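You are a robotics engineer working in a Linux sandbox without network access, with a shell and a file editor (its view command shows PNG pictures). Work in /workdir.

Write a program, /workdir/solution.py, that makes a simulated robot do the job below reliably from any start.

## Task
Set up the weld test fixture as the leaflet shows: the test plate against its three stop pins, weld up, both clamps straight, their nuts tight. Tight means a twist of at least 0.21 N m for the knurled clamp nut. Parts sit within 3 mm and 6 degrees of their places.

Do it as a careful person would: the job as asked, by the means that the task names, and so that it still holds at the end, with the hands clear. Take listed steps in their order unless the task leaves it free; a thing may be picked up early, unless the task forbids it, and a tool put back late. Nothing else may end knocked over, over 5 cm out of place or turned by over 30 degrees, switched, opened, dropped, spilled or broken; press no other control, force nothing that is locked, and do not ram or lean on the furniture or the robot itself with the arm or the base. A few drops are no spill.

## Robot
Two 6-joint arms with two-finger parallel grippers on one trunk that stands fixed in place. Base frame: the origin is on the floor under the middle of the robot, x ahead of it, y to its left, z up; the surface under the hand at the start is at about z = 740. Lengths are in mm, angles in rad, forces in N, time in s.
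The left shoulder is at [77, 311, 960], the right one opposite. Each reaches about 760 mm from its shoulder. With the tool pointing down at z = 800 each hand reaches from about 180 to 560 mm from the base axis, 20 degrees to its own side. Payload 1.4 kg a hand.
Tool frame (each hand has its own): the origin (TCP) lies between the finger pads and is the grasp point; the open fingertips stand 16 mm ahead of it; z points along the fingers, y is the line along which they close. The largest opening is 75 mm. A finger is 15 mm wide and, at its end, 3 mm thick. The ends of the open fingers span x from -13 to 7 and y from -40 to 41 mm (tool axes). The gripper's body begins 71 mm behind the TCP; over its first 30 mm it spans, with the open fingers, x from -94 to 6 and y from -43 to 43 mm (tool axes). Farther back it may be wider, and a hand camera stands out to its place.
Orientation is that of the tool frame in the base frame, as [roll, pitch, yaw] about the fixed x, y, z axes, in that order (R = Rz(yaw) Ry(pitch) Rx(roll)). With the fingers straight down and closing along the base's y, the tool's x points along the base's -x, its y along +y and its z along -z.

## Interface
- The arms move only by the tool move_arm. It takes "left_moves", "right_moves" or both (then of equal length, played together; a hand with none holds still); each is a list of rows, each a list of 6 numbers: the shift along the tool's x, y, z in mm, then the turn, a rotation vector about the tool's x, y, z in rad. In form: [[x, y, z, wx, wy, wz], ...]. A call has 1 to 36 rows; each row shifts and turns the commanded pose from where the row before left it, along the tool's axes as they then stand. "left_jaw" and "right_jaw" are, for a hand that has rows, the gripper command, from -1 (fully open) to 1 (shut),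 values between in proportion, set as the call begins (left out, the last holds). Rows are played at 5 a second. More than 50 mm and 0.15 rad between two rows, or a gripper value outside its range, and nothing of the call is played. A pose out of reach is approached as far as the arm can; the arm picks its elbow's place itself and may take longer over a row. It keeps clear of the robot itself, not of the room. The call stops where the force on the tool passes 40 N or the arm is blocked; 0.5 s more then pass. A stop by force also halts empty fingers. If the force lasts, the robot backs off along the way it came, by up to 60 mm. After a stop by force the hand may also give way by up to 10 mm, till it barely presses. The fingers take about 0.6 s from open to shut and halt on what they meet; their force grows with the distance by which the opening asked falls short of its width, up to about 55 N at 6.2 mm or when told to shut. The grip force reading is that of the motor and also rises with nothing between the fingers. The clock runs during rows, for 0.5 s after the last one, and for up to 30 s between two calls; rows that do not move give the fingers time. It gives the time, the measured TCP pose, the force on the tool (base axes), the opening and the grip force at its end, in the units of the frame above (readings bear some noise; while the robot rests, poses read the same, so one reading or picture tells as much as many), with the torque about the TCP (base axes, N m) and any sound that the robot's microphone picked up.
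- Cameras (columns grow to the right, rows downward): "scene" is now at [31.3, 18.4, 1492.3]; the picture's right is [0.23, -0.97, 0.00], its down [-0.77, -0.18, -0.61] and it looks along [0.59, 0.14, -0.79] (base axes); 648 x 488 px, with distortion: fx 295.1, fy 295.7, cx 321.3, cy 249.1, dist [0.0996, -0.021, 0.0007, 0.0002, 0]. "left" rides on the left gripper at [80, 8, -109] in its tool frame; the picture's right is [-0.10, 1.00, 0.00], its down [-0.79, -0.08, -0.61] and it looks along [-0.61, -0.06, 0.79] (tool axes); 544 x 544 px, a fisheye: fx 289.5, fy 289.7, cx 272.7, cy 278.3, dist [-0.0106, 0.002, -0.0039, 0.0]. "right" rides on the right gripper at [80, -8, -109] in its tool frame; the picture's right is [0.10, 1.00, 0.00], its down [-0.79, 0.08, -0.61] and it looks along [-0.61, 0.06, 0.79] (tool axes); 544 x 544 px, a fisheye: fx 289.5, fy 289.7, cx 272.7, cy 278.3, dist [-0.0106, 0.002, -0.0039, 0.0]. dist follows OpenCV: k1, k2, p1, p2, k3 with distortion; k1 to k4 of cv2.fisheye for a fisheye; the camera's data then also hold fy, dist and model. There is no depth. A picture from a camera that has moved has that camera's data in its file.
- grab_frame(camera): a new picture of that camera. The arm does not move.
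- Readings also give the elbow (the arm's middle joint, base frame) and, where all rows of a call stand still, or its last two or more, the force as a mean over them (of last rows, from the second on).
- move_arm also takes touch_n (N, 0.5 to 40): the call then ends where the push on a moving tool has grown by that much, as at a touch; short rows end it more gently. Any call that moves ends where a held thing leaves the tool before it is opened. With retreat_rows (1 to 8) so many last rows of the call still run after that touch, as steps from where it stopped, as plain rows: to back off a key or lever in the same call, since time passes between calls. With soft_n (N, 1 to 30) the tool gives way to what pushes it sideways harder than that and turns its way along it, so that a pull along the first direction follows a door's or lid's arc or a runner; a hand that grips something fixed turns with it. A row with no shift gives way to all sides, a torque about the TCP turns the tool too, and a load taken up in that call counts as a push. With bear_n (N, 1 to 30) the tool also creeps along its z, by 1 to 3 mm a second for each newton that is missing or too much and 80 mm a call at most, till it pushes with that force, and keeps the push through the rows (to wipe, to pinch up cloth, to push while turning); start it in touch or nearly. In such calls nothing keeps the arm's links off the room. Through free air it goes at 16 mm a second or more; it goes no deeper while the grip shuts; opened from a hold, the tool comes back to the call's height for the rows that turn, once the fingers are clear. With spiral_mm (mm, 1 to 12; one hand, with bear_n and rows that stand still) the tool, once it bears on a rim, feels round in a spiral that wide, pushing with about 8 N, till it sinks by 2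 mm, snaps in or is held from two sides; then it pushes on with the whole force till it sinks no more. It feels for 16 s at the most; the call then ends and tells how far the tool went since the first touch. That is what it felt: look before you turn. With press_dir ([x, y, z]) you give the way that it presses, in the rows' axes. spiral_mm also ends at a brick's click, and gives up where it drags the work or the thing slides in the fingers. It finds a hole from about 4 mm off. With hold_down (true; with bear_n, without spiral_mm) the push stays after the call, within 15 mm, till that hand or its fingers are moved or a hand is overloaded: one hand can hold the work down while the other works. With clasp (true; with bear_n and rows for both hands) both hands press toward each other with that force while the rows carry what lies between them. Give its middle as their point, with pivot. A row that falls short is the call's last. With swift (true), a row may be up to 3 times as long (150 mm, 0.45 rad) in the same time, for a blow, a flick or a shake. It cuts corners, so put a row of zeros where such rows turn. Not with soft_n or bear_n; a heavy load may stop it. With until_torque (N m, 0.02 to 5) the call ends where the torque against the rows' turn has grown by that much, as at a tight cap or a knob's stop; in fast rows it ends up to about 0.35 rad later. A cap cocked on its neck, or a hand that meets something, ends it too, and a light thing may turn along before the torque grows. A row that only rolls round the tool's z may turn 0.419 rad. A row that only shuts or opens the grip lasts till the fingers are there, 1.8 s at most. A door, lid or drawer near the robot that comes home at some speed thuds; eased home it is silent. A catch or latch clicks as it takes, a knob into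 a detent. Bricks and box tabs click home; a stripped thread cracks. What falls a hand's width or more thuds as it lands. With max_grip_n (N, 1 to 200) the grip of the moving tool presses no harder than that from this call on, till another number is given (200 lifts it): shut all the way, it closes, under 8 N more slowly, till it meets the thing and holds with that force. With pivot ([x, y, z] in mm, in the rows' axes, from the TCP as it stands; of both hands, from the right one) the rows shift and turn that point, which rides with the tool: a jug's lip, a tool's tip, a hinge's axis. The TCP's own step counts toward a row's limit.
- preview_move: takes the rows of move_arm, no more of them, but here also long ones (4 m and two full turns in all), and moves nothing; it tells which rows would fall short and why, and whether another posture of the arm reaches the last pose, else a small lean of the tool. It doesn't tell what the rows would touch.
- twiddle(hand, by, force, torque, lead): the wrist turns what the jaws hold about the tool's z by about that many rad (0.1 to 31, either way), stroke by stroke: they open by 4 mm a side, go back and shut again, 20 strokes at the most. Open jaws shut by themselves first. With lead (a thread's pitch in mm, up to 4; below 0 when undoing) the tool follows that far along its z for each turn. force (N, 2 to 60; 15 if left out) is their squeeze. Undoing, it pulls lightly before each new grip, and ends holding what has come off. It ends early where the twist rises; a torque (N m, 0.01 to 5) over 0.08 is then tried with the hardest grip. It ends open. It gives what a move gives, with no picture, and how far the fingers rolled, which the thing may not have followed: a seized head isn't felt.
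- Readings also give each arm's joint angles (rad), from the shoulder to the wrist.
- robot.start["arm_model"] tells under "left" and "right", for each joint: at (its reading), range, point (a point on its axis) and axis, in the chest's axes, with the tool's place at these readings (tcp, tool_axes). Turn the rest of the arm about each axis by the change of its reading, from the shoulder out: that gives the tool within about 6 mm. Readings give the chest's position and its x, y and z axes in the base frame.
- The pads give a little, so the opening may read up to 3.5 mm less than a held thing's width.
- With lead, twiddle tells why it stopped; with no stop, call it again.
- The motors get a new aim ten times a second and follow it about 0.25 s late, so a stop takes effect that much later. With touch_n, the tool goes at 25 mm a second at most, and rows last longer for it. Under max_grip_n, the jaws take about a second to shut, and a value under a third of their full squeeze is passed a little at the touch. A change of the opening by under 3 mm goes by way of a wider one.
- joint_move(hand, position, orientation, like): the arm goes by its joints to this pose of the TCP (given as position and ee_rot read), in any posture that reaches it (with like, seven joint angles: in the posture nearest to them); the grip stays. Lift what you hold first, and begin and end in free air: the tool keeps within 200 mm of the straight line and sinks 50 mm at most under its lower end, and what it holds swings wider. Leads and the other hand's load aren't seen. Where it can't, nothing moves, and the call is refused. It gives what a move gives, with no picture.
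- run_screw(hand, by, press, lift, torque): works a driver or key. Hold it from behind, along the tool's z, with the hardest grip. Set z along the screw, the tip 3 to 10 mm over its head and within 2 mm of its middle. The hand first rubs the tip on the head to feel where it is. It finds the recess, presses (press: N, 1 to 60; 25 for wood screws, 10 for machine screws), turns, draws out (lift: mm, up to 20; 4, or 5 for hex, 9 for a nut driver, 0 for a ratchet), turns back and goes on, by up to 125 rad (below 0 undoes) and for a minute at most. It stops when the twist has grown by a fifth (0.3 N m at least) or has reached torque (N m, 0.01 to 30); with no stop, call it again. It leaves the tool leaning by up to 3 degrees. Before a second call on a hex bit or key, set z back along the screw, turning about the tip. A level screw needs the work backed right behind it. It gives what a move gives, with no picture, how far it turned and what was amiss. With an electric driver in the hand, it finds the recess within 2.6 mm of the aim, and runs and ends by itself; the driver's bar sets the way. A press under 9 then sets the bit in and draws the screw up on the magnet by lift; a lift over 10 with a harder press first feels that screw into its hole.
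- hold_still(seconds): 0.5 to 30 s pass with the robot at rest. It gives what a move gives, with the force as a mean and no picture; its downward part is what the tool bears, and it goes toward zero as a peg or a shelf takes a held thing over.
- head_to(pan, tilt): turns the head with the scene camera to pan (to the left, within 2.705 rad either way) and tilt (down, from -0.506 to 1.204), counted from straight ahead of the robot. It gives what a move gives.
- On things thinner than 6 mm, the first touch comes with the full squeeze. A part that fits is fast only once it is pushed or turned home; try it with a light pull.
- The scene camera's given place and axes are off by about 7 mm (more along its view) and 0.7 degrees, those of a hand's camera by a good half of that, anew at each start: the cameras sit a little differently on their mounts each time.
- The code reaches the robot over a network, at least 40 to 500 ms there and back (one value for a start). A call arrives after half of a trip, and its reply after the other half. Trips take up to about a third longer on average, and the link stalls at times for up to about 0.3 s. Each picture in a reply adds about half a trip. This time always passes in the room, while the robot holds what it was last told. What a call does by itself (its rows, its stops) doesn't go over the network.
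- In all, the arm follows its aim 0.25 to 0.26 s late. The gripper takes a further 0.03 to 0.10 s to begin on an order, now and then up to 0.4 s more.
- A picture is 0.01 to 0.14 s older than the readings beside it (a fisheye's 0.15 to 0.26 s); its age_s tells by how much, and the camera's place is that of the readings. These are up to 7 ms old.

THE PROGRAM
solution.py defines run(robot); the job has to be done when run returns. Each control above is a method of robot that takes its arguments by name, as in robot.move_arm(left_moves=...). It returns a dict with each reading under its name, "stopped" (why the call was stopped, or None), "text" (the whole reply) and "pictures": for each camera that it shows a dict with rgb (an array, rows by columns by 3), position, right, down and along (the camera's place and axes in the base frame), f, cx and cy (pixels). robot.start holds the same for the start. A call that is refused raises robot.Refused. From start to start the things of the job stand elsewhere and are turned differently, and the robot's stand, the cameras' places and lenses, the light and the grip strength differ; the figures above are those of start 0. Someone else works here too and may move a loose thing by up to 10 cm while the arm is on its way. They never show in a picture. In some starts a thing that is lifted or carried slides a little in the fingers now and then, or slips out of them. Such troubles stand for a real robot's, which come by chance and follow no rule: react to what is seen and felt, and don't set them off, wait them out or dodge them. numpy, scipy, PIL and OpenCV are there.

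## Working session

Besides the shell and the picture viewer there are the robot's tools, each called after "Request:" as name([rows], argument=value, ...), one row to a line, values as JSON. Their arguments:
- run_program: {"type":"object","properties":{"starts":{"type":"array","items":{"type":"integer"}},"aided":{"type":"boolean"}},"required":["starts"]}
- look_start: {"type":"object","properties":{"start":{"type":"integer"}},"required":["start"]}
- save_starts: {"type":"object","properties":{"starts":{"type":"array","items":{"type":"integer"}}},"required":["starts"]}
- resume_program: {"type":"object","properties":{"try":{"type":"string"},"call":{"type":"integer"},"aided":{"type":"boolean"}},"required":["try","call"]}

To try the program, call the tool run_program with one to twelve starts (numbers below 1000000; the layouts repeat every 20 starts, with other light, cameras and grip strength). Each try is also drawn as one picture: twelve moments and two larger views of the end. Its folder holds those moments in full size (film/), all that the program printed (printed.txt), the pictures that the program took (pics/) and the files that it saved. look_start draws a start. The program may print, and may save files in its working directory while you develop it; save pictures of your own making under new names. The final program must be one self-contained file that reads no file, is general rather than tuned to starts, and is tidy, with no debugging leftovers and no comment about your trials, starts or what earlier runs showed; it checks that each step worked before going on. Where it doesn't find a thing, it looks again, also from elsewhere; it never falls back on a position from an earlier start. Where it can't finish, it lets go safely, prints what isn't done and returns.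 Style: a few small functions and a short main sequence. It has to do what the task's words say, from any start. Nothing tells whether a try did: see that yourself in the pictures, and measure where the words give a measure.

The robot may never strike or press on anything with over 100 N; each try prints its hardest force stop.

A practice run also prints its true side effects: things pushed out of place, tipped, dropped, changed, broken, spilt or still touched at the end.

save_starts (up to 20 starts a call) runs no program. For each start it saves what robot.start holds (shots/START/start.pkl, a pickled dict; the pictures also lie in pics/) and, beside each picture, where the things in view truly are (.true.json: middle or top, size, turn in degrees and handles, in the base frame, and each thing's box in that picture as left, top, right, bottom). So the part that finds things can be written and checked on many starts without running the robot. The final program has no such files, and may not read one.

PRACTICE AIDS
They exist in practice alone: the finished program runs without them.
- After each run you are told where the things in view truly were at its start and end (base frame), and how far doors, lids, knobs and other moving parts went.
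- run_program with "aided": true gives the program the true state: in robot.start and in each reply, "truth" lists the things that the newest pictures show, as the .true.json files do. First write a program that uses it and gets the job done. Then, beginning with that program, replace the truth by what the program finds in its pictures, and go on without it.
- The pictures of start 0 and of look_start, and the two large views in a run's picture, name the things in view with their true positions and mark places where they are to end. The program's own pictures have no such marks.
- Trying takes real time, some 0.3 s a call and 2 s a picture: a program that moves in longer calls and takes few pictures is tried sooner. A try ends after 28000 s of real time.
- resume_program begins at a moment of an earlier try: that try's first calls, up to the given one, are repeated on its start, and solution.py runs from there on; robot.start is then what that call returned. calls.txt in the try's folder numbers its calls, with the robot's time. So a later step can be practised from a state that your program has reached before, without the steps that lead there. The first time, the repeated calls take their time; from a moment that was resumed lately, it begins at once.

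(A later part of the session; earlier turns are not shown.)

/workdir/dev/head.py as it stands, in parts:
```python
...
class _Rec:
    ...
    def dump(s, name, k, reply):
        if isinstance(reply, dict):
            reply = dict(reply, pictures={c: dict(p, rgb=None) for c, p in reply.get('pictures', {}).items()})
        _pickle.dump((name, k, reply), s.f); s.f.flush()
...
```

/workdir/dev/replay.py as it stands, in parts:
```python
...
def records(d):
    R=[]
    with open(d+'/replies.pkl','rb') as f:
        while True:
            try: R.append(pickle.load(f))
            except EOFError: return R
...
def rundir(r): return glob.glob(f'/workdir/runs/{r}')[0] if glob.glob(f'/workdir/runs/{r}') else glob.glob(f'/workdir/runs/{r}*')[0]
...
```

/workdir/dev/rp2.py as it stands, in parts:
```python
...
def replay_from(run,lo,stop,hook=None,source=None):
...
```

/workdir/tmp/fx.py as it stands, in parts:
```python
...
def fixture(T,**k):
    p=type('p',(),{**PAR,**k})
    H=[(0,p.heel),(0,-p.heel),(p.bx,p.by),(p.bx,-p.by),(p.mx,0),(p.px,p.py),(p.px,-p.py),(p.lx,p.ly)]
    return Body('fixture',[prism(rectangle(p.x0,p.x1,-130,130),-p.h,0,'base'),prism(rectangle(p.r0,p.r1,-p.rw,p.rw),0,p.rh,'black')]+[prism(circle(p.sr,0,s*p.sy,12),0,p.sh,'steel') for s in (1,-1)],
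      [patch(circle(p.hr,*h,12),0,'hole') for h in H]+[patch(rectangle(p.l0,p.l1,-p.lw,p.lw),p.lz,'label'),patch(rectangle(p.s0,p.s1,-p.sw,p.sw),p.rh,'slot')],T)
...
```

```bash
cd /workdir && ./lg 024_start104 316 350 | cut -c1-200 | head -60; ./lg 024_start104 915 951 "look|travel|refit" | cut -c1-200
```

```text
321   refit plate 0.92/123 [ 3.8  0.4 -0.3  0.   0.  -0.6] [684.2 298.7 739.7]
324   refit plate 0.60/72 [ 3.7 -0.   0.1 -0.   0.   0.1] [687.9 298.7 739.7]
326   at grasp [-0.2  0.1 -0.2  0.1 -0.4  0. ] [-8.  -0.5  2. ]
327   closed [ 1.8  1.1  0.2  0.3 -0.5  0.1] [-14.1  -1.2   0.6] 49.6
328 STOPPED stopped in row 6 (left hand): the force on the tool passed its limit at 40 N (the readings are from after the stop); the commanded pose is now the measured on
330 STOPPED stopped in row 5 (left hand): the force on the tool passed its limit at 40 N (the readings are from after the stop); the commanded pose is now the measured on
330 TROUBLE the plate is caught ['do_step', 'set_plate', 'bring', 'dislodge', 'lift']
332 STOPPED stopped in row 3 (left hand): the force on the tool passed its limit at 40 N (the readings are from after the stop); the commanded pose is now the measured on
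340   refit plate 0.32/38 [-1.  -0.6 -1.2 -0.  -0.   4.5] [686.9 298.  738.5]
340   find plate [('0.69', array([677., 294.])), ('0.64', array([678., 294.]))]
346   pin down plate 1.16 [678.1 293.1 745.6] [  1.4   0.7 100. ]
346   FOUND [678.  293.  739.6] [  1.4   0.7 100. ]
346   plan plate left take 1.5 on 1.1 direct 2.5 from [678 293 744] h-52 t48 to [554   2 781] h-89 t48 True
349   refit plate 0.80/102 [ 2.7  0.5  0.3  0.6 -0.8 -0.2] [680.6 293.5 740. ]
917   ends [-75.1   0.6  -1.5  74.9   1.   -1.5] [-0.8 -0.1 -1.5 -0.1  5.5  0.1]
917   leans ['49/-0.3', '50/-0.3', '53/-0.2']
922   ends [-74.9   0.7  -1.5  75.1   0.5  -1.6] [-0.6  0.1 -1.5 -0.1  5.5 -0. ]
922   leans ['51/-0.2', '52/-0.1', '52/-0.0']
927   ends [-74.9   0.2  -1.6  75.1   0.4  -1.5] [-0.3  0.1 -1.6 -0.   4.9  0.1]
927   leans ['49/-0.3', '50/-0.3', '51/-0.2']
932   ends [-75.3   0.4  -1.1  74.7   0.5  -1.8] [-0.4 -0.3 -1.5 -0.3  5.3  0. ]
932   leans ['52/-0.0', '52/-0.1', '52/-0.1']
937   ends [-74.8   0.5  -1.6  75.2   0.4  -1.5] [-0.5  0.2 -1.5 -0.   5.5 -0.1]
937   leans ['49/0.0', '49/0.0', '51/0.4']
943   ends [-73.9   0.8  -1.3  76.1   0.5  -1.7] [-0.6  1.1 -1.5 -0.2  5.  -0.1]
943   leans ['60/-0.5', '61/-0.5', '62/-0.5']
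943   RESULT shield [-0.5 -0.5  0.   0.  -0.5  0. ]
943 CHECKPOINT shield
948   STAND [ -3.1  -5.4   0.    0.    0.  -16.1]
```

```bash
cd /workdir && cat tmp/d5.py; for r in runs/024_start*; do echo $r; grep -E "  ends|  leans|uprighted" $r/log.txt | awk '{printf "%s\n", $0}' | cut -c1-120 | tail -6; done
```

```text
import sys,re; sys.path.insert(0,'dev')
from replay import *
for d in sys.argv[2:]:
    R=records(rundir(d)); print(d)
    for l in open(rundir(d)+'/log.txt'):
        m=re.match(r'(\d+) +(%s) (.*)'%sys.argv[1],l)
        if m:
            n=int(m[1]); t=[t for k in (n,n-1) for t in R[k][2].get('truth',[]) if 'shield' in t['name']][:1]
            txt=re.sub(r' +',' ',m[3]).replace('np.float64','').replace('(','').replace(')','')
            print(' ',n,m[2],txt[-62:],'|',*[(np.array(x['centre'],int).tolist(),x.get('tilt'),x.get('foot_top_z')) for x in t], R[n-2][2].get('right_grip_width'))
runs/024_start100
1175   ends [-75.   -0.3  -1.5  75.   -0.5  -1. ] [ 0.4 -0.  -1.3  0.2  2.  -0.1]
1175   leans ['60/-2.2', '61/-2.2', '92/3.3']
1180   ends [-74.9  -0.5  -1.8  75.1  -1.   -0.8] [ 0.7  0.1 -1.3  0.4  0.3 -0.2]
1180   leans ['64/-3.9', '86/1.9', '92/1.5']
1186   ends [-75.   -0.2  -0.6  75.   -0.6  -0.6] [ 0.4  0.1 -0.6  0.  -0.  -0.2]
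1186   leans ['66/-3.9', '94/0.4', '101/0.4']
runs/024_start101
1176   ends [-75.8  -0.7  -1.4  74.2  -0.8  -1.8] [ 0.8 -0.8 -1.6 -0.2  0.9 -0. ]
1176   leans ['65/0.2', '65/0.2', '66/0.1']
1180   ends [-75.7  -0.3  -1.3  74.3  -0.4  -1.6] [ 0.4 -0.7 -1.4 -0.1  1.7 -0.1]
1180   leans ['61/1.0', '62/1.0', '64/0.9']
1186   ends [-75.6  -0.   -0.9  74.4  -0.   -1. ] [ 0.  -0.6 -1.  -0.1  1.5  0. ]
1186   leans ['70/1.1', '74/1.0', '76/0.8']
runs/024_start102
884   ends [-74.8  -0.7  -0.1  75.2  -0.9   0.3] [ 0.8  0.2  0.1  0.2 -5.4 -0.1]
884   leans ['64/-9.7', '79/-5.5', '80/-5.3']
894   ends [-76.1   0.6  -0.7  73.9   0.5  -0.8] [-0.5 -1.1 -0.8 -0.   1.8 -0. ]
894   leans ['62/-1.9', '64/1.3', '67/1.2']
900   ends [-76.1   0.6  -0.9  73.9   0.6  -0.7] [-0.6 -1.1 -0.8  0.1  1.9  0. ]
900   leans ['73/1.5', '74/1.5', '76/1.6']
runs/024_start103
905   leans ['49/-5.5', '51/-5.4', '51/-5.2']
909   ends [-74.5   3.3  -4.9  75.4   1.7  -5.9] [-2.5  0.4 -5.4 -0.4  6.3 -0.6]
909   leans ['34/-2.3', '51/-9.0', '51/-8.6']
914   ends [-74.5  10.9  -4.9  75.5  13.3  -4. ] [-12.1   0.4  -4.4   0.2  12.7   0.9]
939   ends [-76.5  -1.1  -1.6  73.5   1.1  -0.8] [ 0.  -1.5 -1.2  0.3  4.   0.8]
939   leans ['65/1.8', '66/1.7', '66/1.5']
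runs/024_start104
932   ends [-75.3   0.4  -1.1  74.7   0.5  -1.8] [-0.4 -0.3 -1.5 -0.3  5.3  0. ]
932   leans ['52/-0.0', '52/-0.1', '52/-0.1']
937   ends [-74.8   0.5  -1.6  75.2   0.4  -1.5] [-0.5  0.2 -1.5 -0.   5.5 -0.1]
937   leans ['49/0.0', '49/0.0', '51/0.4']
943   ends [-73.9   0.8  -1.3  76.1   0.5  -1.7] [-0.6  1.1 -1.5 -0.2  5.  -0.1]
943   leans ['60/-0.5', '61/-0.5', '62/-0.5']
runs/024_start105
1213   ends [-75.   -1.4  -0.5  75.   -0.4  -0.2] [ 0.9 -0.  -0.4  0.1 -2.8  0.4]
1213   leans ['49/-7.2', '60/-2.6', '62/-2.8']
1218   ends [-75.   -0.4  -0.7  75.    0.   -0.4] [ 0.2 -0.  -0.6  0.1  0.9  0.2]
1218   leans ['50/-3.9', '56/0.6', '61/1.7']
1224   ends [-74.2  -0.2  -0.7  75.8  -0.1  -0.5] [ 0.2  0.8 -0.6  0.1  1.1  0. ]
1224   leans ['59/-4.0', '84/1.7', '88/1.8']
runs/024_start106
861   ends [-75.4  -0.   -2.   74.6   0.2  -2.1] [-0.1 -0.4 -2.  -0.1 -1.1  0.1]
861   leans ['47/-5.8', '60/-1.1', '63/-1.0']
866   ends [-75.   -0.3  -2.4  75.    0.1  -1.7] [ 0.1  0.  -2.   0.3  0.   0.1]
866   leans ['50/-4.3', '64/0.6', '69/0.5']
872   ends [-74.9   0.1  -0.2  75.1  -0.   -0.7] [-0.   0.1 -0.4 -0.2  0.5 -0. ]
872   leans ['63/-4.1', '78/0.9', '80/0.8']
runs/024_start107
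1006   ends [-74.2  -0.3  -0.8  75.8  -0.2  -0.7] [ 0.3  0.8 -0.7  0.  -0.1  0. ]
1006   leans ['54/-1.4', '58/0.7', '61/0.5']
1008   ends [-74.2  -0.3  -0.8  75.8  -0.3  -0.7] [ 0.3  0.8 -0.8  0.  -0.1 -0. ]
1008   leans ['52/-1.3', '60/0.7', '62/0.4']
1014   ends [-74.1  -0.6  -0.8  75.9  -0.4  -0.9] [ 0.5  0.9 -0.8 -0.   0.1  0. ]
1014   leans ['58/-1.2', '63/1.1', '71/1.0']
runs/024_start108
855   ends [-75.3  -0.1  -0.1  74.7  -0.4  -0.5] [ 0.2 -0.3 -0.3 -0.2 -1.9 -0.1]
855   leans ['71/-1.9', '73/-1.8', '73/-1.8']
859   ends [-75.2   0.2  -0.4  74.8   0.1  -0.6] [-0.1 -0.2 -0.5 -0.1  0.5 -0. ]
859   leans ['67/0.8', '69/0.7', '70/0.6']
864   ends [-75.1  -0.1  -0.5  74.9   0.1  -0.5] [-0.  -0.1 -0.5 -0.   0.3  0.1]
864   leans ['75/0.6', '78/0.6', '80/0.7']
runs/024_start109
1022   ends [-77.1   0.3  -0.6  72.9  -0.1  -0.7] [-0.1 -2.1 -0.6 -0.   0.2 -0.2]
1022   leans ['40/-1.3', '60/-0.0', '61/0.1']
1026   ends [-76.9   0.4  -0.9  73.1   0.2  -0.6] [-0.3 -1.9 -0.7  0.1  1.4 -0.1]
1026   leans ['40/-0.3', '63/1.5', '67/1.3']
1031   ends [-77.2   0.3  -0.2  72.8   0.3  -0.7] [-0.3 -2.2 -0.4 -0.2  1.6 -0. ]
1031   leans ['67/1.9', '80/1.6', '82/1.6']
runs/024_start110
1071   ends [-75.5   0.8  -0.7  74.5   0.7  -0.9] [-0.7 -0.5 -0.8 -0.1  3.6 -0.1]
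1071   leans ['47/1.4', '55/2.6', '57/2.8']
1076   ends [-75.5   0.4  -0.2  74.5   0.3  -0.3] [-0.3 -0.5 -0.3 -0.  -0.4 -0.1]
1076   leans ['57/-1.1', '57/-1.0', '59/-1.1']
1081   ends [-75.3   0.6  -0.4  74.7   0.4  -0. ] [-0.5 -0.3 -0.2  0.1 -0.2 -0.1]
1081   leans ['72/-0.3', '72/-0.4', '72/-0.6']
runs/024_start111
893   ends [-74.4  -0.3  -3.   75.6  -0.6   0.3] [ 0.5  0.6 -1.3  1.2 -0.2 -0.1]
893   leans ['54/-4.4', '55/-4.8', '64/0.4']
895   ends [-74.4  -0.3  -3.   75.6  -0.5   0.2] [ 0.4  0.6 -1.4  1.2 -0.2 -0.1]
895   leans ['55/-4.8', '55/-4.5', '65/0.5']
901   ends [-75.1  -0.2  -0.8  74.9  -0.4  -0.2] [ 0.3 -0.1 -0.5  0.2  0.2 -0.1]
901   leans ['63/-4.8', '78/0.3', '82/0.5']
```

```bash
cd /workdir && cat src/c_vision.py; grep -n -i "shield\|SLOT\|RAIL" src/b_models.py
```

```text
# ---------------------------------------------------------------- fitting shapes to pictures

class View:
    """One picture with its lens and the camera's pose T."""

    def __init__(self, picture):
        self.rgb = picture["rgb"].astype(np.float32)
        self.focal = np.array([picture["f"], picture.get("fy", picture["f"])])
        self.centre = np.array([picture["cx"], picture["cy"]])
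        self.fisheye = picture.get("model") == "fisheye"
        dist = list(picture.get("dist", [0] * 5))
        self.bend = (dist if self.fisheye else [dist[0], dist[1], dist[4]])[::-1] + [1]
        axes = np.array([picture["right"], picture["down"], picture["along"]]).T
        self.T = pose(rot(rotvec(axes)), picture["position"])
        self.hands, self.anchored = [], False

    @property
    def eye(self):
        return self.T[:3, 3]

    def project(self, points):
        local = apply(inv(self.T), points)
        off = norm(local[..., :2]) + 1e-9
        t = np.arctan2(off, local[..., 2])
        t = np.minimum(t, 1.5) if self.fisheye else np.tan(np.minimum(t, 1.1))
        return local[..., :2] * (t * np.polyval(self.bend, t * t) / off)[..., None] * self.focal + self.centre

    def rays(self, pixels):
        bent = (np.asarray(pixels, float) - self.centre) / self.focal
        t = norm(bent)
        for _ in range(6):
            t = norm(bent) / np.polyval(self.bend, t * t)
        t = (t if self.fisheye else np.arctan(t))[..., None]
        return np.concatenate([unit(bent) * np.sin(t), np.cos(t)], -1) @ self.T[:3, :3].T

    def shows(self, pixels, border=4):
        inside = np.all((pixels > border) & (pixels < np.array(self.rgb.shape[1::-1]) - 1 - border), -1)
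        return inside & (norm((pixels - self.centre) / self.focal) < (1.02 if self.fisheye else 9))

    def colours(self, pixels):
        return cv2.remap(self.rgb, pixels.astype(np.float32), None, cv2.INTER_CUBIC, borderMode=cv2.BORDER_REPLICATE)


def cast(eye, rays, bodies):
    """Depth and paint of what each ray meets first."""
    depth, paint = np.full(len(rays), np.inf), np.full(len(rays), PAINT["bench"])
    for body in bodies:
        local_eye, local_rays = apply(inv(body.T), eye), rays @ body.T[:3, :3]
        for solid in body.solids + body.patches:
            reach, face = solid.hit(local_eye, local_rays, body.T[2, :3], 1.5 * (body.kind == "hand"))
            paint = np.where(reach < depth, face, paint)
            depth = np.minimum(depth, reach)
    return depth, paint


class Edges:
    """The visible edge points of some bodies, and how edge-like the picture is across each."""
    STEP = .5

    def __init__(self, view, bodies, scene, span):
        points, directions = map(np.vstack, zip(*(b.edges(view.eye) for b in bodies)))
        scene = list(dict.fromkeys([*bodies, *scene, *view.hands]))
        pixels, sight = view.project(points), points - view.eye
        keep = view.shows(pixels) & (cast(view.eye, unit(sight), scene)[0] > norm(sight) - 1.5)
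        points, pixels = points[keep], pixels[keep]
        tangents = view.project(points + directions[keep]) - pixels
        normals = unit(tangents)[:, ::-1] * (1, -1)
        before, after = (cast(view.eye, view.rays(pixels + s * normals), scene)[1] for s in (-1.2, 1.2))
        keep = (before != after) & (np.maximum(before, after) < PAINT["hand"])
        self.view, self.points, self.pixels, self.normals = view, points[keep], pixels[keep], normals[keep]
        self.before, self.after = before[keep], after[keep]
        self.weights = np.minimum(norm(tangents[keep]) / 1.2, 1) * np.where(self.before // 2 == self.after // 2, .4, 1)
        self.offsets = np.arange(-span, span + .1, self.STEP)
        self.score = self.strength = np.zeros((0, len(self.offsets)))
        if keep.any():
            self.rate()

    def rate(self):
        """Scores each offset by its contrast and by how well the colours on both sides fit."""
        offsets = np.arange(self.offsets[0] - 2, self.offsets[-1] + 2.1, self.STEP)
        line = self.pixels[:, None] + offsets[:, None] * self.normals[:, None]
        sideways = (self.normals[:, ::-1] * (1, -1))[:, None]
        profile = np.mean([self.view.colours(line + s * sideways) for s in (-1.5, -.5, .5, 1.5)], 0).clip(0)
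        self.strength = norm(gaussian_filter1d(profile, 1.3, axis=1, order=1))[:, 4:-4] / self.STEP
        logs, palette = np.log(profile + 10), np.log(PALETTE + 10)
        wanted = (palette[self.after] - palette[self.before])[:, None]
        miss = logs[:, 8:] - logs[:, :-8] - wanted
        tint, wanted_tint = (norm(v - v.mean(-1, keepdims=True)) for v in (miss, wanted))
        light = .3 + np.abs(wanted.mean(-1)) * np.where(miss.mean(-1) * wanted.mean(-1) > 0, 1.2, .3) + .4 * wanted_tint
        fit = np.exp(-.5 * (miss.mean(-1) / light) ** 2 - .5 * (tint / (.09 + .4 * wanted_tint + .06 * np.abs(wanted.mean(-1)))) ** 2)
        contrast = self.strength / (profile[:, 4:-4].mean(-1) + 40)
        peak = self.strength >= maximum_filter1d(self.strength, 5, axis=1)
        peak[:, [0, -1]] = False
        self.score = peak * fit * contrast ** 2 / (contrast ** 2 + .05 ** 2)

    def slopes(self, T):
        """How far each edge moves across itself for a twist along the axes of T."""
        moved = (apply(nudged(T, twist * 1e-4) @ inv(T), self.points) for twist in np.eye(6))
        return np.stack([np.sum((self.view.project(m) - self.pixels) * self.normals, 1) for m in moved], 1) * 1e4


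def search(score, weights, offsets, slopes, centre, spread):
    """Coarse search for the twist that lays the most edge points on edges of the picture."""
    random, rows = np.random.default_rng(0), np.arange(len(score))
    best, seeds = centre, centre[None]
    for scale in (1.2, .6, .3, .15, .07):
        blur = max(np.sqrt(np.mean(np.sum((slopes * spread) ** 2, 1))) * scale * .3, .7) / Edges.STEP
        field = np.max([np.roll(score, k, 1) * np.exp(-.5 * (k / blur) ** 2)
                        for k in range(-int(2.5 * blur), int(2.5 * blur) + 1)], 0)
        twists = seeds[random.integers(len(seeds), size=700)] + random.normal(size=(700, 6)) * spread * scale
        twists[0] = best
        columns = np.round((twists @ slopes.T - offsets[0]) / Edges.STEP).astype(int)
        merit = (field[rows, columns.clip(0, len(offsets) - 1)] * (columns >= 0) * (columns < len(offsets))) @ weights
        seeds = twists[np.argsort(.2 * np.sum(((twists - centre) / spread) ** 2, 1) - merit)[:8]]
        best = seeds[0]
    return best


def settle(score, strength, weights, offsets, slopes, twist, centre, spread):
    """Robust least squares on the nearest edges: the twist, its information and each point's agreement."""
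    rows = np.arange(len(score))
    for width in (1.5, 1., .7, .5, .5):
        expected = slopes @ twist
        column = np.argmax(score * np.exp(-.5 * ((offsets - expected[:, None]) / (1.5 * width)) ** 2), 1)
        column = column.clip(1, len(offsets) - 2)
        a, b, c = (strength[rows, column + k] for k in (-1, 0, 1))
        found = offsets[column] + Edges.STEP * np.clip((c - a) / (2 * np.maximum(2 * b - a - c, 1e-6)), -.5, .5)
        trust = weights * score[rows, column] / (1 + ((found - expected) / width) ** 2) ** 2 / .4 ** 2
        information = slopes.T @ (slopes * trust[:, None])
        twist = np.linalg.solve(information + np.diag(spread ** -2.), slopes.T @ (trust * found) + centre / spread ** 2)
    return twist, information, (np.abs(found - slopes @ twist) < 1.) & (score[rows, column] > .2)


class Fit:
    """Moves the bodies, or with of_camera the one view and its hand, until edges and pictures agree."""

    def __init__(self, views, bodies, scene, spread, of_camera=False, frame=None):
        movers = [views[0], *views[0].hands[:1]] if of_camera else bodies
        prior = frame = movers[-1].T if frame is None else frame
        links, spread = [inv(frame) @ m.T for m in movers], np.maximum(spread, 1e-5)
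        self.share, self.count, self.information = 0., 0., np.zeros((6, 6))
        reach = np.max(spread[:3]) + np.max(spread[3:]) * (150 if of_camera else 30)
        nearest = max(min(norm(v.eye - frame[:3, 3]) for v in views), 100)
        for first, span in ((True, int(np.clip(800 * reach / nearest, 5, 45))), (False, 4), (False, 3)):
            sets = [Edges(view, bodies, scene, span) for view in views]
            score, strength, weights = (np.concatenate([getattr(e, name) for e in sets])
                                        for name in ("score", "strength", "weights"))
            if len(weights) < 6:
                break
            slopes = np.vstack([e.slopes(frame) for e in sets]) * (-1 if of_camera else 1)
            centre, offsets = twist_between(frame, prior), sets[0].offsets
            twist = search(score, weights, offsets, slopes, centre, spread) if first else np.zeros(6)
            twist, self.information, agree = settle(score, strength, weights, offsets, slopes, twist, centre, spread)
            frame = nudged(frame, twist)
            for mover, link in zip(movers, links):
                mover.T = frame @ link
            self.count, self.share = weights @ agree, weights @ agree / weights.sum()
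            #D self.sets, self.agree = sets, agree
        self.change = twist_between(prior, frame)
        #D fitted(self, views, bodies, of_camera)


5:    label=((150, 147, 140), (150, 147, 140)), black=((47, 46, 45), (25, 26, 25)), slot=((12, 12, 12), (12, 12, 12)),
130:WIDTH = dict(button=18., pin=14., post=18., plate=50., clamp=22., washer=22.3, nut=32., shield=3.)
135:SLOT_X, RAIL_TOP = 70.6, 13.
145:              prism(rectangle(61.45, 79.6, -83.7, 83.7), 0, RAIL_TOP, "black"),
149:              patch(rectangle(SLOT_X - 1.9, SLOT_X + 1.9, -75.5, 75.5), RAIL_TOP, "slot")]),
158:         [bore(z, "slot", 5.4) for z in (0, 20)]),
159:    shield=([prism(rectangle(-75, 75, -1.5, 1.5), 0, 75, "yellow")], [patch(rectangle(-75, 75, -1.5, 1.5), RAIL_TOP + .3, "yellow")]),
```

```bash
cd /workdir && cat dev/rp2.py; cat dev/pics.py; sed -n 1,80p dev/replay.py; ls dev; cat src/f_cell.py
```

```text
"""rp2.py RUN from to [cam|all]: like replay.py but starts at the latest checkpoint before 'from'"""
import sys; sys.path.insert(0,'/workdir/dev')
from replay import *
import base64
def replay_from(run,lo,stop,hook=None,source=None):
    d=rundir(run); g={'__name__':'sol'}; exec(source or open(d+'/solution.py').read(),g)
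    g['_D'].update(replay=True,logname='/workdir/tmp/replay.log')
    c=max(int(f[-8:-4]) for f in glob.glob(d+'/cp*.pkl') if int(f[-8:-4])<lo)
    r=Replay(d,g,stop)
    while g['_D']['n']<c:
        r.i+=1; rep=r.R[r.i][2]; g['_D']['n']+=1+rep.get('extra',0)
        for cam in rep['pictures']: r.pics.remove(next(p for p in r.pics if p.endswith(cam+'.png')))
    g['RESUME']=base64.b64encode(open(d+'/cp%04d.pkl'%c,'rb').read())
    if hook: hook(g)
    try: g['_run'](r)
    except (End,Exception) as e:
        if not isinstance(e,End): import traceback; traceback.print_exc()
        tb=e.__traceback__; g['frames']={}
        while tb: g['frames'][tb.tb_frame.f_code.co_name]=tb.tb_frame.f_locals; tb=tb.tb_next
    return g
if __name__=='__main__':
    a=sys.argv[2:]; lo,hi=int(a[0]),int(a[1]); ims=[]
    def hook(g):
        def fitted(fit,views,bodies,cam):
            if g['_D']['n']>=lo and (cam==('cam' in a) or 'all' in a) and hasattr(fit,'sets'):
                k=0
                for e in fit.sets:
                    if len(e.pixels): im=draw(e.view,e,fit.agree[k:k+len(e.pixels)]); cv2.putText(im,'%d %.2f'%(g['_D']['n'],fit.share),(5,20),0,.6,(255,255,0),2); ims.append(im)
                    k+=len(e.pixels)
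        g['fitted']=fitted
    replay_from(sys.argv[1],lo,hi,hook); sheet(ims[:16])
"""pics.py RUN:call[:x:y:w] ... -> tmp/a.png (picture taken at that call)"""
import sys; sys.path.insert(0,'/workdir/dev')
from replay import *
import re
def picture(run,call):
    d=rundir(run); R=records(d); m=re.search(r'_D\["n0"\]=(\d+)',open(d+'/solution.py').read()); n0=int(m[1]) if m else 0
    pics=sorted(glob.glob(d+'/pics/*.png'),key=lambda p:int(os.path.basename(p).split('_')[0]))
    i=n0-1
    for n,k,r in R:
        i+=1+(r.get('extra',0) if isinstance(r,dict) else 0)
        for c in (r['pictures'] if isinstance(r,dict) else ()):
            p=next(p for p in pics if p.endswith(c+'.png')); pics.remove(p)
            if i>=call: return p,c
if __name__=='__main__':
    ims=[]
    for a in sys.argv[1:]:
        a=a.split(':'); p,c=picture(a[0],int(a[1])); im=cv2.imread(p)[...,::-1]
        if c!='scene': im=im[::-1,::-1]
        x,y,w=map(int,a[2:]) if len(a)>2 else (im.shape[1]//2,im.shape[0]//2,min(im.shape[:2]))
        sc=500/w; im=cv2.warpAffine(np.ascontiguousarray(im),np.array([[sc,0,250-x*sc],[0,sc,250-y*sc]]),(500,500),flags=cv2.INTER_CUBIC); im=((im/255)**.75*255).astype(np.uint8)
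        cv2.putText(im,':'.join(a[:2]),(5,20),0,.6,(255,255,0),2); ims.append(im)
    sheet(ims,3)
"""Replays a run offline.  replay.py RUN [cur] [from to] : draws the fits between those calls into tmp/a.png"""
import sys,glob,pickle,cv2,numpy as np,os
sys.path.insert(0,'/workdir')
def records(d):
    R=[]
    with open(d+'/replies.pkl','rb') as f:
        while True:
            try: R.append(pickle.load(f))
            except EOFError: return R
class End(BaseException): pass
class Replay:
    class Refused(Exception): pass
    def __init__(s,d,g,stop=1e9):
        s.R=records(d); s.d=d; s.i=0; s.g=g; s.stop=stop; s.start=s.R[0][2]
        s.pics=sorted(glob.glob(d+'/pics/*.png'),key=lambda p:int(os.path.basename(p).split('_')[0]))
        for c,p in s.start['pictures'].items(): p['rgb']=s.pic(c)
    def pic(s,c):
        p=next(p for p in s.pics if p.endswith(c+'.png')); s.pics.remove(p); return cv2.imread(p)[...,::-1].copy()
    def __getattr__(s,name):
        def call(**k):
            s.i+=1; s.g['_D']['n']+=1
            if s.i>=len(s.R) or s.g['_D']['n']>s.stop: raise End
            n,k0,r=s.R[s.i]
            if n!=name or set(k)!=set(k0): print('DIVERGED at',s.g['_D']['n'],name,n); raise End
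            if isinstance(r,str): raise s.Refused(r)
            for c,p in r['pictures'].items(): p['rgb']=s.pic(c)
            s.g['_D']['n']+=r.get('extra',0)
            return r
        return call
def rundir(r): return glob.glob(f'/workdir/runs/{r}')[0] if glob.glob(f'/workdir/runs/{r}') else glob.glob(f'/workdir/runs/{r}*')[0]
def replay(run,stop=1e9,hook=None,source=None):
    d=rundir(run); g={'__name__':'sol'}; exec(source or open(d+'/solution.py').read(),g)
    g['_D'].update(replay=True,logname='/workdir/tmp/replay.log')
    if hook: hook(g)
    try: g['_run'](Replay(d,g,stop))
    except (End,Exception) as e:
        tb=e.__traceback__; g['frames']={}
        while tb: g['frames'][tb.tb_frame.f_code.co_name]=tb.tb_frame.f_locals; tb=tb.tb_next
    return g
def draw(view,e,agree,size=320):
    lo,hi=e.pixels.min(0),e.pixels.max(0); c=(lo+hi)/2; w=max((hi-lo).max()*1.3,70); sc=size/w
    M=np.array([[sc,0,size/2-c[0]*sc],[0,sc,size/2-c[1]*sc]]); im=cv2.warpAffine((view.rgb.clip(0)/255)**.75*255,M,(size,size),flags=cv2.INTER_CUBIC).clip(0,255).astype(np.uint8)
    for p,a in zip(e.pixels,agree): cv2.circle(im,tuple(np.round((M@np.r_[p,1])*16).astype(int)),18,(0,255,0) if a else (255,0,0),-1,cv2.LINE_AA,4)
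    return np.ascontiguousarray(im[::-1,::-1] if view.fisheye else im)
def sheet(ims,cols=4):
    while len(ims)%cols: ims.append(ims[0]*0)
    cv2.imwrite('/workdir/tmp/a.png',np.vstack([np.hstack(ims[i:i+cols]) for i in range(0,len(ims),cols)])[...,::-1])
if __name__=='__main__':
    a=sys.argv[2:]; lo,hi=int(a[0]),int(a[1]); ims=[]
    def hook(g):
        def fitted(fit,views,bodies,cam):
            if g['_D']['n']>=lo and (cam==('cam' in a) or 'all' in a) and hasattr(fit,'sets'):
                k=0
                for e in fit.sets:
                    if len(e.pixels): im=draw(e.view,e,fit.agree[k:k+len(e.pixels)]); cv2.putText(im,'%d %.2f'%(g['_D']['n'],fit.share),(5,20),0,.6,(255,255,0),2); ims.append(im)
                    k+=len(e.pixels)
        g['fitted']=fitted
    replay(sys.argv[1],hi,hook); sheet(ims[:16])
arm0.py
base.py
cases.py
drop.py
ds.py
env.py
fake.py
harvest.py
harvest2.py
head.py
mont.py
pics.py
replay.py
rp2.py
shield_only.py
sub.py
# ---------------------------------------------------------------- seeing and moving in the work cell

def line(A, B, step=12., turn=.1):
    """Poses along the straight way from A to B."""
    twist = twist_between(A, B)
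    n = int(max(norm(twist[:3]) / step, norm(twist[3:]) / turn)) + 1
    return np.array([nudged(A, twist * s) for s in np.linspace(0, 1, n + 1)])


def raised(T, height):
    return shifted(T, UP * height)


class Cell:
    """The robot and what it knows of the things on the bench."""

    def __init__(self, robot):
        self.robot = robot
        self.arms = self.left, self.right = Arm(robot, "left"), Arm(robot, "right")
        self.left.other, self.right.other = self.right, self.left
        self.fixture = make("fixture")
        self.things, self.placed, self.calibrated = [make("trunk", np.eye(4))], [], False
        self.displaced = {}  # where things stood before the work shifted them

    def without(self, *bodies):
        return [b for b in self.things if b not in bodies]

    def scene_picture(self, pan=0.):
        self.robot.head_to(pan=pan, tilt=.95)
        view = View(self.robot.grab_frame(camera="scene")["pictures"]["scene"])
        if self.fixture in self.things:
            self.anchor(view, np.array([12, 12, 3, .002, .002, .012]), frame=self.fixture.T)
        view.hands = [arm.body() for arm in self.arms]
        return view

    def picture(self, arm):
        """A hand picture, taken once both arms have come to rest."""
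        for _ in range(8):
            if arm.settled and arm.other.settled:
                break
            reply = self.robot.hold_still(seconds=.5)
            for each in self.arms:
                each.settled = norm(each.reading[:3, 3] - reply[each.side + "_position"]) < .8
                each.take(reply)
                each.estimate()
        view = View(self.robot.grab_frame(camera=arm.side)["pictures"][arm.side])
        arm.reading = view.T @ inv(arm.given_mount)
        return arm.carry(view)

    def anchor(self, view, spread, enough=.5, frame=None):
        """Corrects the view's pose by the fixture, if that shows well."""
        before = [(mover, mover.T) for mover in (view, *view.hands)]
        fit = Fit([view], [self.fixture], self.things, spread, of_camera=True, frame=frame)
        if fit.share > enough and fit.count > 40:
            return fit
        for mover, T in before:
            mover.T = T
        return None

    def look(self, arm):
        """A hand picture; where it shows the fixture, it also calibrates the arm."""
        view = self.picture(arm)
        #D was = arm.T
        for doubt, enough in ((0, .5), (7, .65)):
            fit = self.anchor(view, 1.3 * arm.calibration.spread(arm.reading) + doubt * Calibration.DRIFT_SIZE, enough)
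            if fit:
                arm.calibration.observe(arm.reading, view.T @ inv(arm.mount), fit.information, doubt)
                view.anchored = True
                #D if doubt: note("  DOUBT")
                break
        #D arm.estimate(); note("  look", arm.side, bool(fit) and "%.2f/%d" % (fit.share, fit.count), tw(was, arm.T))
        return arm.carry(view)

    def clearance(self, arm, tools, opening, things, load=None, floor=BENCH_Z):
        """For each tool pose, the room in mm between each bit of the hand or its load and the things or bench."""
        centres, radii, wanted = arm.spheres(tools, opening)
        radii = radii + wanted
        if load is not None:
            centres = np.concatenate([centres, load @ tools[:, :3, :3].transpose(0, 2, 1) + tools[:, None, :3, 3]], 1)
            radii = np.r_[radii, np.zeros(len(load))]
        room = np.minimum(centres[..., 2] - floor - radii, 25)
        radii = np.broadcast_to(radii, room.shape)
        for body in things:
            local = apply(inv(body.T), centres)
            for solid in body.solids:
                near = norm(local - solid.middle) < solid.radius + radii + room
                room[near] = np.minimum(room[near], solid.distance(local[near]) - radii[near] - 12 * (body.kind == "hand"))
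        return room

    def route(self, arm, goal, height):
        """Up to a height, drawn in as far as reach demands, across by the joints, and down to the goal."""
        def top(T):
            inward = unit((arm.shoulder - apply(T, -WRIST_TO_TOOL)) * (1, 1, 0))
            poses = shifted(raised(T, max(height - T[2, 3], 0)), np.outer(range(0, 150, 5), inward))
            return poses[np.minimum(arm.calibration.joints_for(poses)[1], min(arm.calibration.joints_for(T)[1], 0)).argmax()]

        start = arm.calibration.true_pose(arm.command)
        tops = top(start), top(goal)
        joints = inverse(np.array(tops), arm.sign)[0]
        across = forward(np.linspace(*joints, int(np.abs(joints[1] - joints[0]).max() / .03) + 2), arm.sign)[0]
        return np.concatenate([line(start, tops[0]), across, line(tops[1], goal)])

    def ready_jaws(self, arm, opening):
        """Lifts the hand until nothing is in the fingers' way, and sets their opening."""
        tools = shifted(arm.T, np.outer(range(0, 90, 10), UP))
        room = np.min([self.clearance(arm, tools, width, self.things).min(1) for width in np.linspace(arm.opening, opening, 6)], 0)
        level = np.minimum(room, 4).argmax()
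        if level:
            arm.move(tools[level], step=15)
        arm.set_jaws(opening, 2)

    def travel(self, arm, goal, opening=None, make_way=True):
        """Moves by the lowest way that keeps clear of everything; the other arm makes way or is avoided."""
        if opening is not None and abs(opening - arm.opening) > 2:
            self.ready_jaws(arm, opening)
        things, best = self.without(arm.held) + ([] if make_way else [arm.other.body()]), (-np.inf, None)
        for height in (0, 810, 830, 855, 880, 920, 970, 1030):
            path = self.route(arm, goal, height)
            room = self.clearance(arm, path, arm.opening, things, arm.load()).min(1)
            gone = np.r_[0, np.cumsum(norm(np.diff(path[:, :2, 3], axis=0)))]
            wanted = np.minimum(np.minimum(room[0] + .3 * gone, room[-1] + .3 * (gone[-1] - gone)) - 4, 15)
            spare = arm.calibration.joints_for(path)[1]
            merit = min((room - wanted).min(), 100 * (spare.min() - min(spare[0], spare[-1], 0) + .08))
            best = best_of([best, (merit, path)])
            if merit >= 0:
                break
        #D note("  travel", arm.side, goal[:3, 3], "top %.0f" % best[1][:, 2, 3].max(), "merit %.1f" % best[0])
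        if best[0] < -14:
            raise Trouble(f"no free way for the {arm.side} arm")
        if make_way and self.clearance(arm, best[1], arm.opening, [arm.other.body()], arm.load(), floor=0).min() < 8:
            self.park(arm.other)
        arm.follow(best[1])
        if arm.stopped:
            raise Trouble(f"the {arm.side} arm was stopped on its way")

    def park(self, arm):
        goal = aimed((260, 460 * arm.sign, 990), 0, 0)
        if norm(arm.T[:3, 3] - goal[:3, 3]) > 40:
            self.travel(arm, goal, make_way=False)

    def calibrate(self, arm):
        """Learns where the camera sits by the fingers, and where the arm is by the fixture."""
        views, side = [], arm.sign
        for place, heading, tilt in (((-200, 220, 170), -45, 10), ((-90, 150, 130), -45, 30), ((-130, 50, 130), -10, 35),
                                     ((-40, 170, 130), -60, 50), ((-230, 120, 120), -30, 20), ((-150, 300, 130), -60, 15)):
            self.travel(arm, aimed(apply(self.fixture.T, np.multiply(place, (1, side, 1))), side * heading * DEG, tilt * DEG), 75)
            views.append(self.look(arm))
        if sum(view.anchored for view in views) < 3:
            raise Trouble(f"the {arm.side} camera does not find the fixture")

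    def find_mount(self, arm):
        """Fits the open fingers to the hand's own pictures of the bare bench."""
        views = []
        for y in (440, 360):
            self.travel(arm, aimed((330, y * arm.sign, 920), 0, -15 * DEG), 75)
            views.append(self.picture(arm))
            views[-1].T, views[-1].hands = arm.given_mount, []
        model = Body("fingers", fingers(arm.opening, "black"), T=np.eye(4))
        fit = Fit(views, [model], [], np.array([5, 5, 5, .007, .007, .007]), frame=arm.given_mount)
        #D note("mount", arm.side, "%.2f" % fit.share, fit.change * U6)
        if fit.share > .4:
            arm.mount = inv(model.T) @ arm.given_mount
```

```bash
cd /workdir && export OMP_NUM_THREADS=1 OPENBLAS_NUM_THREADS=1 && cat > dev/harvest3.py <<'EOF'
"""harvest3.py RUN... : saves the views and scene at each 'sighted' call -> tmp/sight/RUN_call.pkl"""
import sys; sys.path.insert(0,'/workdir/dev')
from rp2 import *
import re
os.makedirs('/workdir/tmp/sight',exist_ok=True)
for run in sys.argv[1:]:
    d=rundir(run); log=open(d+'/log.txt').read()
    calls=[int(m) for m in re.findall(r'(\d+) +ends',log)]
    if not calls: continue
    R=records(d)
    def hook(g):
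        orig=g['inspect']
        def inspect(cell,part,guesses,spread,rise=0.,views=None):
            if part.kind=='shield' and views:
                n=g['_D']['n']
                t=[t for k in (n,n-1) if k<len(R) and isinstance(R[k][2],dict) for t in R[k][2].get('truth',[]) if 'shield' in t['name']][:1]
                body=lambda b:(b.kind,b.T.copy())
                pickle.dump(dict(views=[dict(rgb=v.rgb.astype(np.uint8),focal=v.focal,centre=v.centre,bend=v.bend,T=v.T) for v in views],
                    arms=[dict(side=a.side,T=a.T,opening=a.opening) for a in cell.arms],hands=[[h.T for h in v.hands] for v in views],
                    things=[body(b) for b in cell.things if b is not part],fixture=cell.fixture.T,seat=guesses[0],truth=t),open('/workdir/tmp/sight/%s_%04d.pkl'%(os.path.basename(d),n),'wb'))
            return orig(cell,part,guesses,spread,rise,views)
        g['inspect']=inspect
    replay_from(run,calls[0],calls[-1],hook); print(run,calls,flush=True)
EOF
(python3 dev/harvest3.py 024_start104 024_start103 024_start100 024_start101 024_start102 024_start105 > tmp/h3a.out 2>&1 &) ; timeout 560 python3 dev/harvest3.py 024_start106 024_start107 024_start108 024_start109 024_start110 024_start111; cat tmp/h3a.out; ls tmp/sight | wc -l; cat src/d_arm.py | sed -n 100,267p
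```

```text
024_start106 [859, 861, 866, 872]
024_start107 [1006, 1008, 1014]
024_start108 [853, 855, 859, 864]
024_start109 [980, 982, 986, 991, 1000, 1004, 1009, 1017, 1022, 1026, 1031]
024_start110 [916, 918, 923, 931, 935, 940, 949, 953, 957, 962, 968, 976, 980, 985, 993, 997, 1001, 1006, 1015, 1019, 1023, 1029, 1037, 1041, 1046, 1054, 1058, 1063, 1071, 1076, 1081]
024_start111 [893, 895, 901]
024_start104 [895, 897, 902, 907, 912, 917, 922, 927, 932, 937, 943]
Trying again: the shield does not stand plumb in its slot.
024_start103 [870, 872, 877, 882, 887, 892, 897, 901, 905, 909, 914, 939]
024_start100 [1173, 1175, 1180, 1186]
024_start101 [1162, 1164, 1168, 1172, 1176, 1180, 1186]
024_start102 [876, 878, 884, 894, 900]
024_start105 [1206, 1208, 1213, 1218, 1224]
100
        for step in yaw_steps:
            slack -= step
            if abs(slack) > backlash:
                side, noise[self.SLACK] = (.2 * np.sign(step), .002) if abs(step) > .012 else (np.sign(slack), .0005)
                slack, change[self.SLACK] = side * backlash, side * change[self.BACKLASH]
        self.state, self.cov = change @ self.state, change @ self.cov @ change.T + np.diag(noise ** 2)
        self.state[self.SLACK] = slack

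    def slopes(self, reading):
        T = self.true_pose(reading)
        return np.stack([twist_between(T, self.true_pose(reading, d)) for d in np.eye(30) * 1e-4], 1) * 1e4

    def spread(self, reading):
        H = self.slopes(reading)
        return np.sqrt(np.diag(H @ self.cov @ H.T))

    def observe(self, reading, seen, information, doubt):
        """Takes in a tool pose seen by the camera; doubt says how many times more drift than usual was needed to find it."""
        H = self.slopes(reading)
        self.cov[self.DRIFT, self.DRIFT] += np.diag(doubt * self.DRIFT_SIZE) ** 2
        noise = np.linalg.inv(information + np.diag([1e-3] * 3 + [10] * 3)) + np.diag([.1] * 3 + [.0005] * 3) ** 2
        gain = self.cov @ H.T @ np.linalg.inv(H @ self.cov @ H.T + noise)
        self.state = self.state + gain @ twist_between(self.true_pose(reading), seen)
        self.cov = self.cov - gain @ H @ self.cov


# ---------------------------------------------------------------- one arm

STILL = [0.] * 6


def rows_between(A, B, step, turn, sign):
    """Rows for move_arm that lead straight from pose A to pose B, slowly where the elbow has much to do."""
    twist, elbow = twist_between(A, B), np.ptp(inverse(np.array([A, B]), sign)[0][:, 2])
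    n = int(max(norm(twist[:3]) / step, 220 * elbow / step, norm(twist[3:]) / turn)) + 1
    return [np.r_[rot(-twist[3:] * i / n) @ twist[:3], twist[3:]] / n for i in range(n)]


def rounded(rows):
    """Rows in the robot's own steps of 0.1 mm; what is rounded off goes into the next row that moves."""
    rest = np.eye(4)
    for row in np.array(rows):
        rest = nudged(rest, row)
        row = np.r_[rest[:3, 3].round(1), rotvec(rest[:3, :3]).round(4)] if row.any() else row
        rest = inv(nudged(np.eye(4), row)) @ rest
        yield row.tolist()


class Arm:
    """An arm with its gripper and camera. T is the best estimate of the true tool pose."""

    def __init__(self, robot, side):
        self.robot, self.side, self.sign = robot, side, 1 if side == "left" else -1
        self.calibration, self.shoulder = Calibration(self.sign), np.array([60, 300 * self.sign, 960])
        self.held = self.grip = self.least_opening = self.other = None
        self.take(robot.start)
        self.estimate()
        self.command, self.free_moves, self.settled = self.reading, 0, True
        self.given_mount = self.mount = inv(self.reading) @ View(robot.start["pictures"][side]).T

    def take(self, reply):
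        self.reading = pose(Rotation.from_euler("xyz", reply[self.side + "_ee_rot"]).as_matrix(),
                            reply[self.side + "_position"])
        self.force, self.torque = (np.array(reply[self.side + name]) for name in ("_ft_force", "_ft_torque"))
        self.opening, self.stopped = reply[self.side + "_grip_width"], reply["stopped"]

    def estimate(self):
        self.T = self.calibration.true_pose(self.reading)
        if self.held:
            self.held.T = self.T @ self.grip

    def carry(self, view):
        """Sets a view of this hand's camera where the arm now holds it."""
        self.estimate()
        view.T, view.hands = self.T @ self.mount, [self.body(), self.other.body()]
        return view

    def load(self):
        return apply(self.grip, self.held.outline()) if self.held else None

    def play(self, rows, opening=None, **options):
        """Plays rows from the commanded pose on, and keeps track of that pose."""
        if opening is not None:
            options[self.side + "_jaw"] = float(np.clip(1 - opening / 37.5, -1, 1))
        for start in range(0, len(rows), 36):
            batch, before, self.settled = list(rounded(rows[start:start + 36])), self.reading, False
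            path = list(itertools.accumulate(np.array(batch), nudged, initial=self.command))
            self.take(self.robot.move_arm(**{self.side + "_moves": batch}, **options))
            self.command = self.reading if self.stopped else path[-1]
            yaws = inverse(np.array([before, *([] if self.stopped else path[1:-1]), self.reading]), self.sign)[0][:, 0]
            self.calibration.moved(sum(norm(row[:3]) + 150 * norm(row[3:]) for row in batch), np.diff(yaws))
            self.estimate()
            if self.stopped:
                self.free_moves = 0
                break
        if self.held and self.opening < self.least_opening:
            part, self.held = self.held, None
            raise Lost(part)

    def move(self, *poses, step=30., turn=.13, wait=0, rest=0, free=True, **options):
        """Goes straight through true tool poses. In free air the reading corrects the remembered command."""
        aims = [self.command] + self.calibration.commands_for(self.T, poses)
        rows = [row for a, b in itertools.pairwise(aims) for row in rows_between(a, b, step, turn, self.sign)]
        self.play([STILL] * wait + rows + [STILL] * rest, **options)
        if free:
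            self.free_moves += 1
            miss = twist_between(self.command, self.reading)
            self.command = nudged(self.command, miss * (.7 if norm(miss[:3]) > 7 else 1 / min(self.free_moves + 1, 15)))

    def follow(self, path):
        """Goes along closely spaced poses, skipping those that a row can span, and slows down at the end."""
        kept = [path[0]]
        for here, ahead in itertools.pairwise(path[1:]):
            twist = twist_between(kept[-1], ahead)
            if norm(twist[:3]) > 25 or norm(twist[3:]) > .11:
                kept.append(here)
        last = twist_between(kept[-1], path[-1])
        self.move(*kept[1:], *(nudged(kept[-1], last * s) for s in (.65, 1)), rest=1)

    def reach(self, T, step=4.):
        """Moves, then aims beyond the pose by as much as the soft joints fall short of it; gives that aim."""
        aim, short = T, np.zeros(3)
        for _ in range(3):
            aim = shifted(aim, np.clip(.8 * short, (-12, -12, -1), 12))
            self.move(aim, step=step, free=False)
            short = (apply(T, PINCH) - apply(self.T, PINCH)) * (1, 1, .6)
            if norm(short) < 1.5 or self.stopped:
                break
        return aim

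    def set_jaws(self, opening, rows=3, **options):
        self.play([STILL] * rows, opening, **options)

    def body(self, T=None):
        """The hand and forearm as solids, for hiding things in pictures and for keeping clear of them."""
        T = self.T if T is None else T
        elbow, knuckle, wrist, motor = (apply(inv(T), p) for p in forward(inverse(T, self.sign)[0], self.sign)[1])
        half = max(self.opening / 2 + 34, 45)
        lens, behind = apply(self.mount, [(0, 0, -.5), (0, 0, -22)])
        return Body("hand", [*fingers(self.opening), prism(rectangle(-94, 8, -half, half), -72, -52, "hand"),
                             prism(rectangle(-94, 6, -45, 45), -101, -72, "hand"),
                             prism(circle(33, -44, 0, 8), -200, -101, "hand"),
                             beam(lens - 2 * self.mount[:3, 2], behind, 11), beam(behind, np.array([-20., 0, -125]), 5),
                             beam(elbow, knuckle, 40), beam(knuckle, wrist, 48),
                             beam(wrist, 1.45 * motor - .45 * wrist, 40)], T=T)

    def spheres(self, tools, opening):
        """Centres (for each tool pose), radii and wanted clearances of spheres that cover the hand and forearm."""
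        rows = []
        for z in (14, 9, 4, -2, -9, -17, -26, -36, -46, -56):
            far, inner, outer = (np.interp(-z, [-f[0] for f in FINGER], [f[i] for f in FINGER]) for i in (1, 2, 3))
            r = min((outer - inner) / 2, 6)
            rows += [(x, side * (opening / 2 + y), z, r) for side in (1, -1)
                     for x in np.linspace(far + r, 6.5 - r, int((6.5 - far) / (5 + r)) + 2)
                     for y in np.linspace(inner + r, outer - r, int((outer - inner) / 12.1) + 1)]
        half = max(opening / 2 + 24, 35)
        rows += [(x, y, -62, 11) for x in np.linspace(-84, -2, 6) for y in np.linspace(-half, half, 8)]
        rows += [(x, y, -86, 16) for x in np.linspace(-79, -9, 4) for y in np.linspace(-30, 30, 4)]
        rows += [(-44, 0, z, 33) for z in (-115, -140, -166)]
        camera = apply(self.mount, list(itertools.product((-5.5, 5.5), (-5.5, 5.5), (-4, -15))))
        rows += [(*c, 5.5) for c in camera] + [(*c, 7) for c in np.linspace(camera.mean(0), (-20, 0, -125), 10)]
        rows = np.array(rows)
        elbow, knuckle, wrist, motor = forward(inverse(tools, self.sign)[0], self.sign)[1]
        links = np.stack([motor, knuckle, (knuckle + wrist) / 2, .75 * knuckle + .25 * elbow, (knuckle + elbow) / 2], 1)
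        centres = np.concatenate([rows[:, :3] @ tools[:, :3, :3].transpose(0, 2, 1) + tools[:, None, :3, 3], links], 1)
        return centres, np.r_[rows[:, 3], [48] * 5], np.r_[np.minimum(1 + .08 * (14 - rows[:, 2]), 10), [15] * 5]
```

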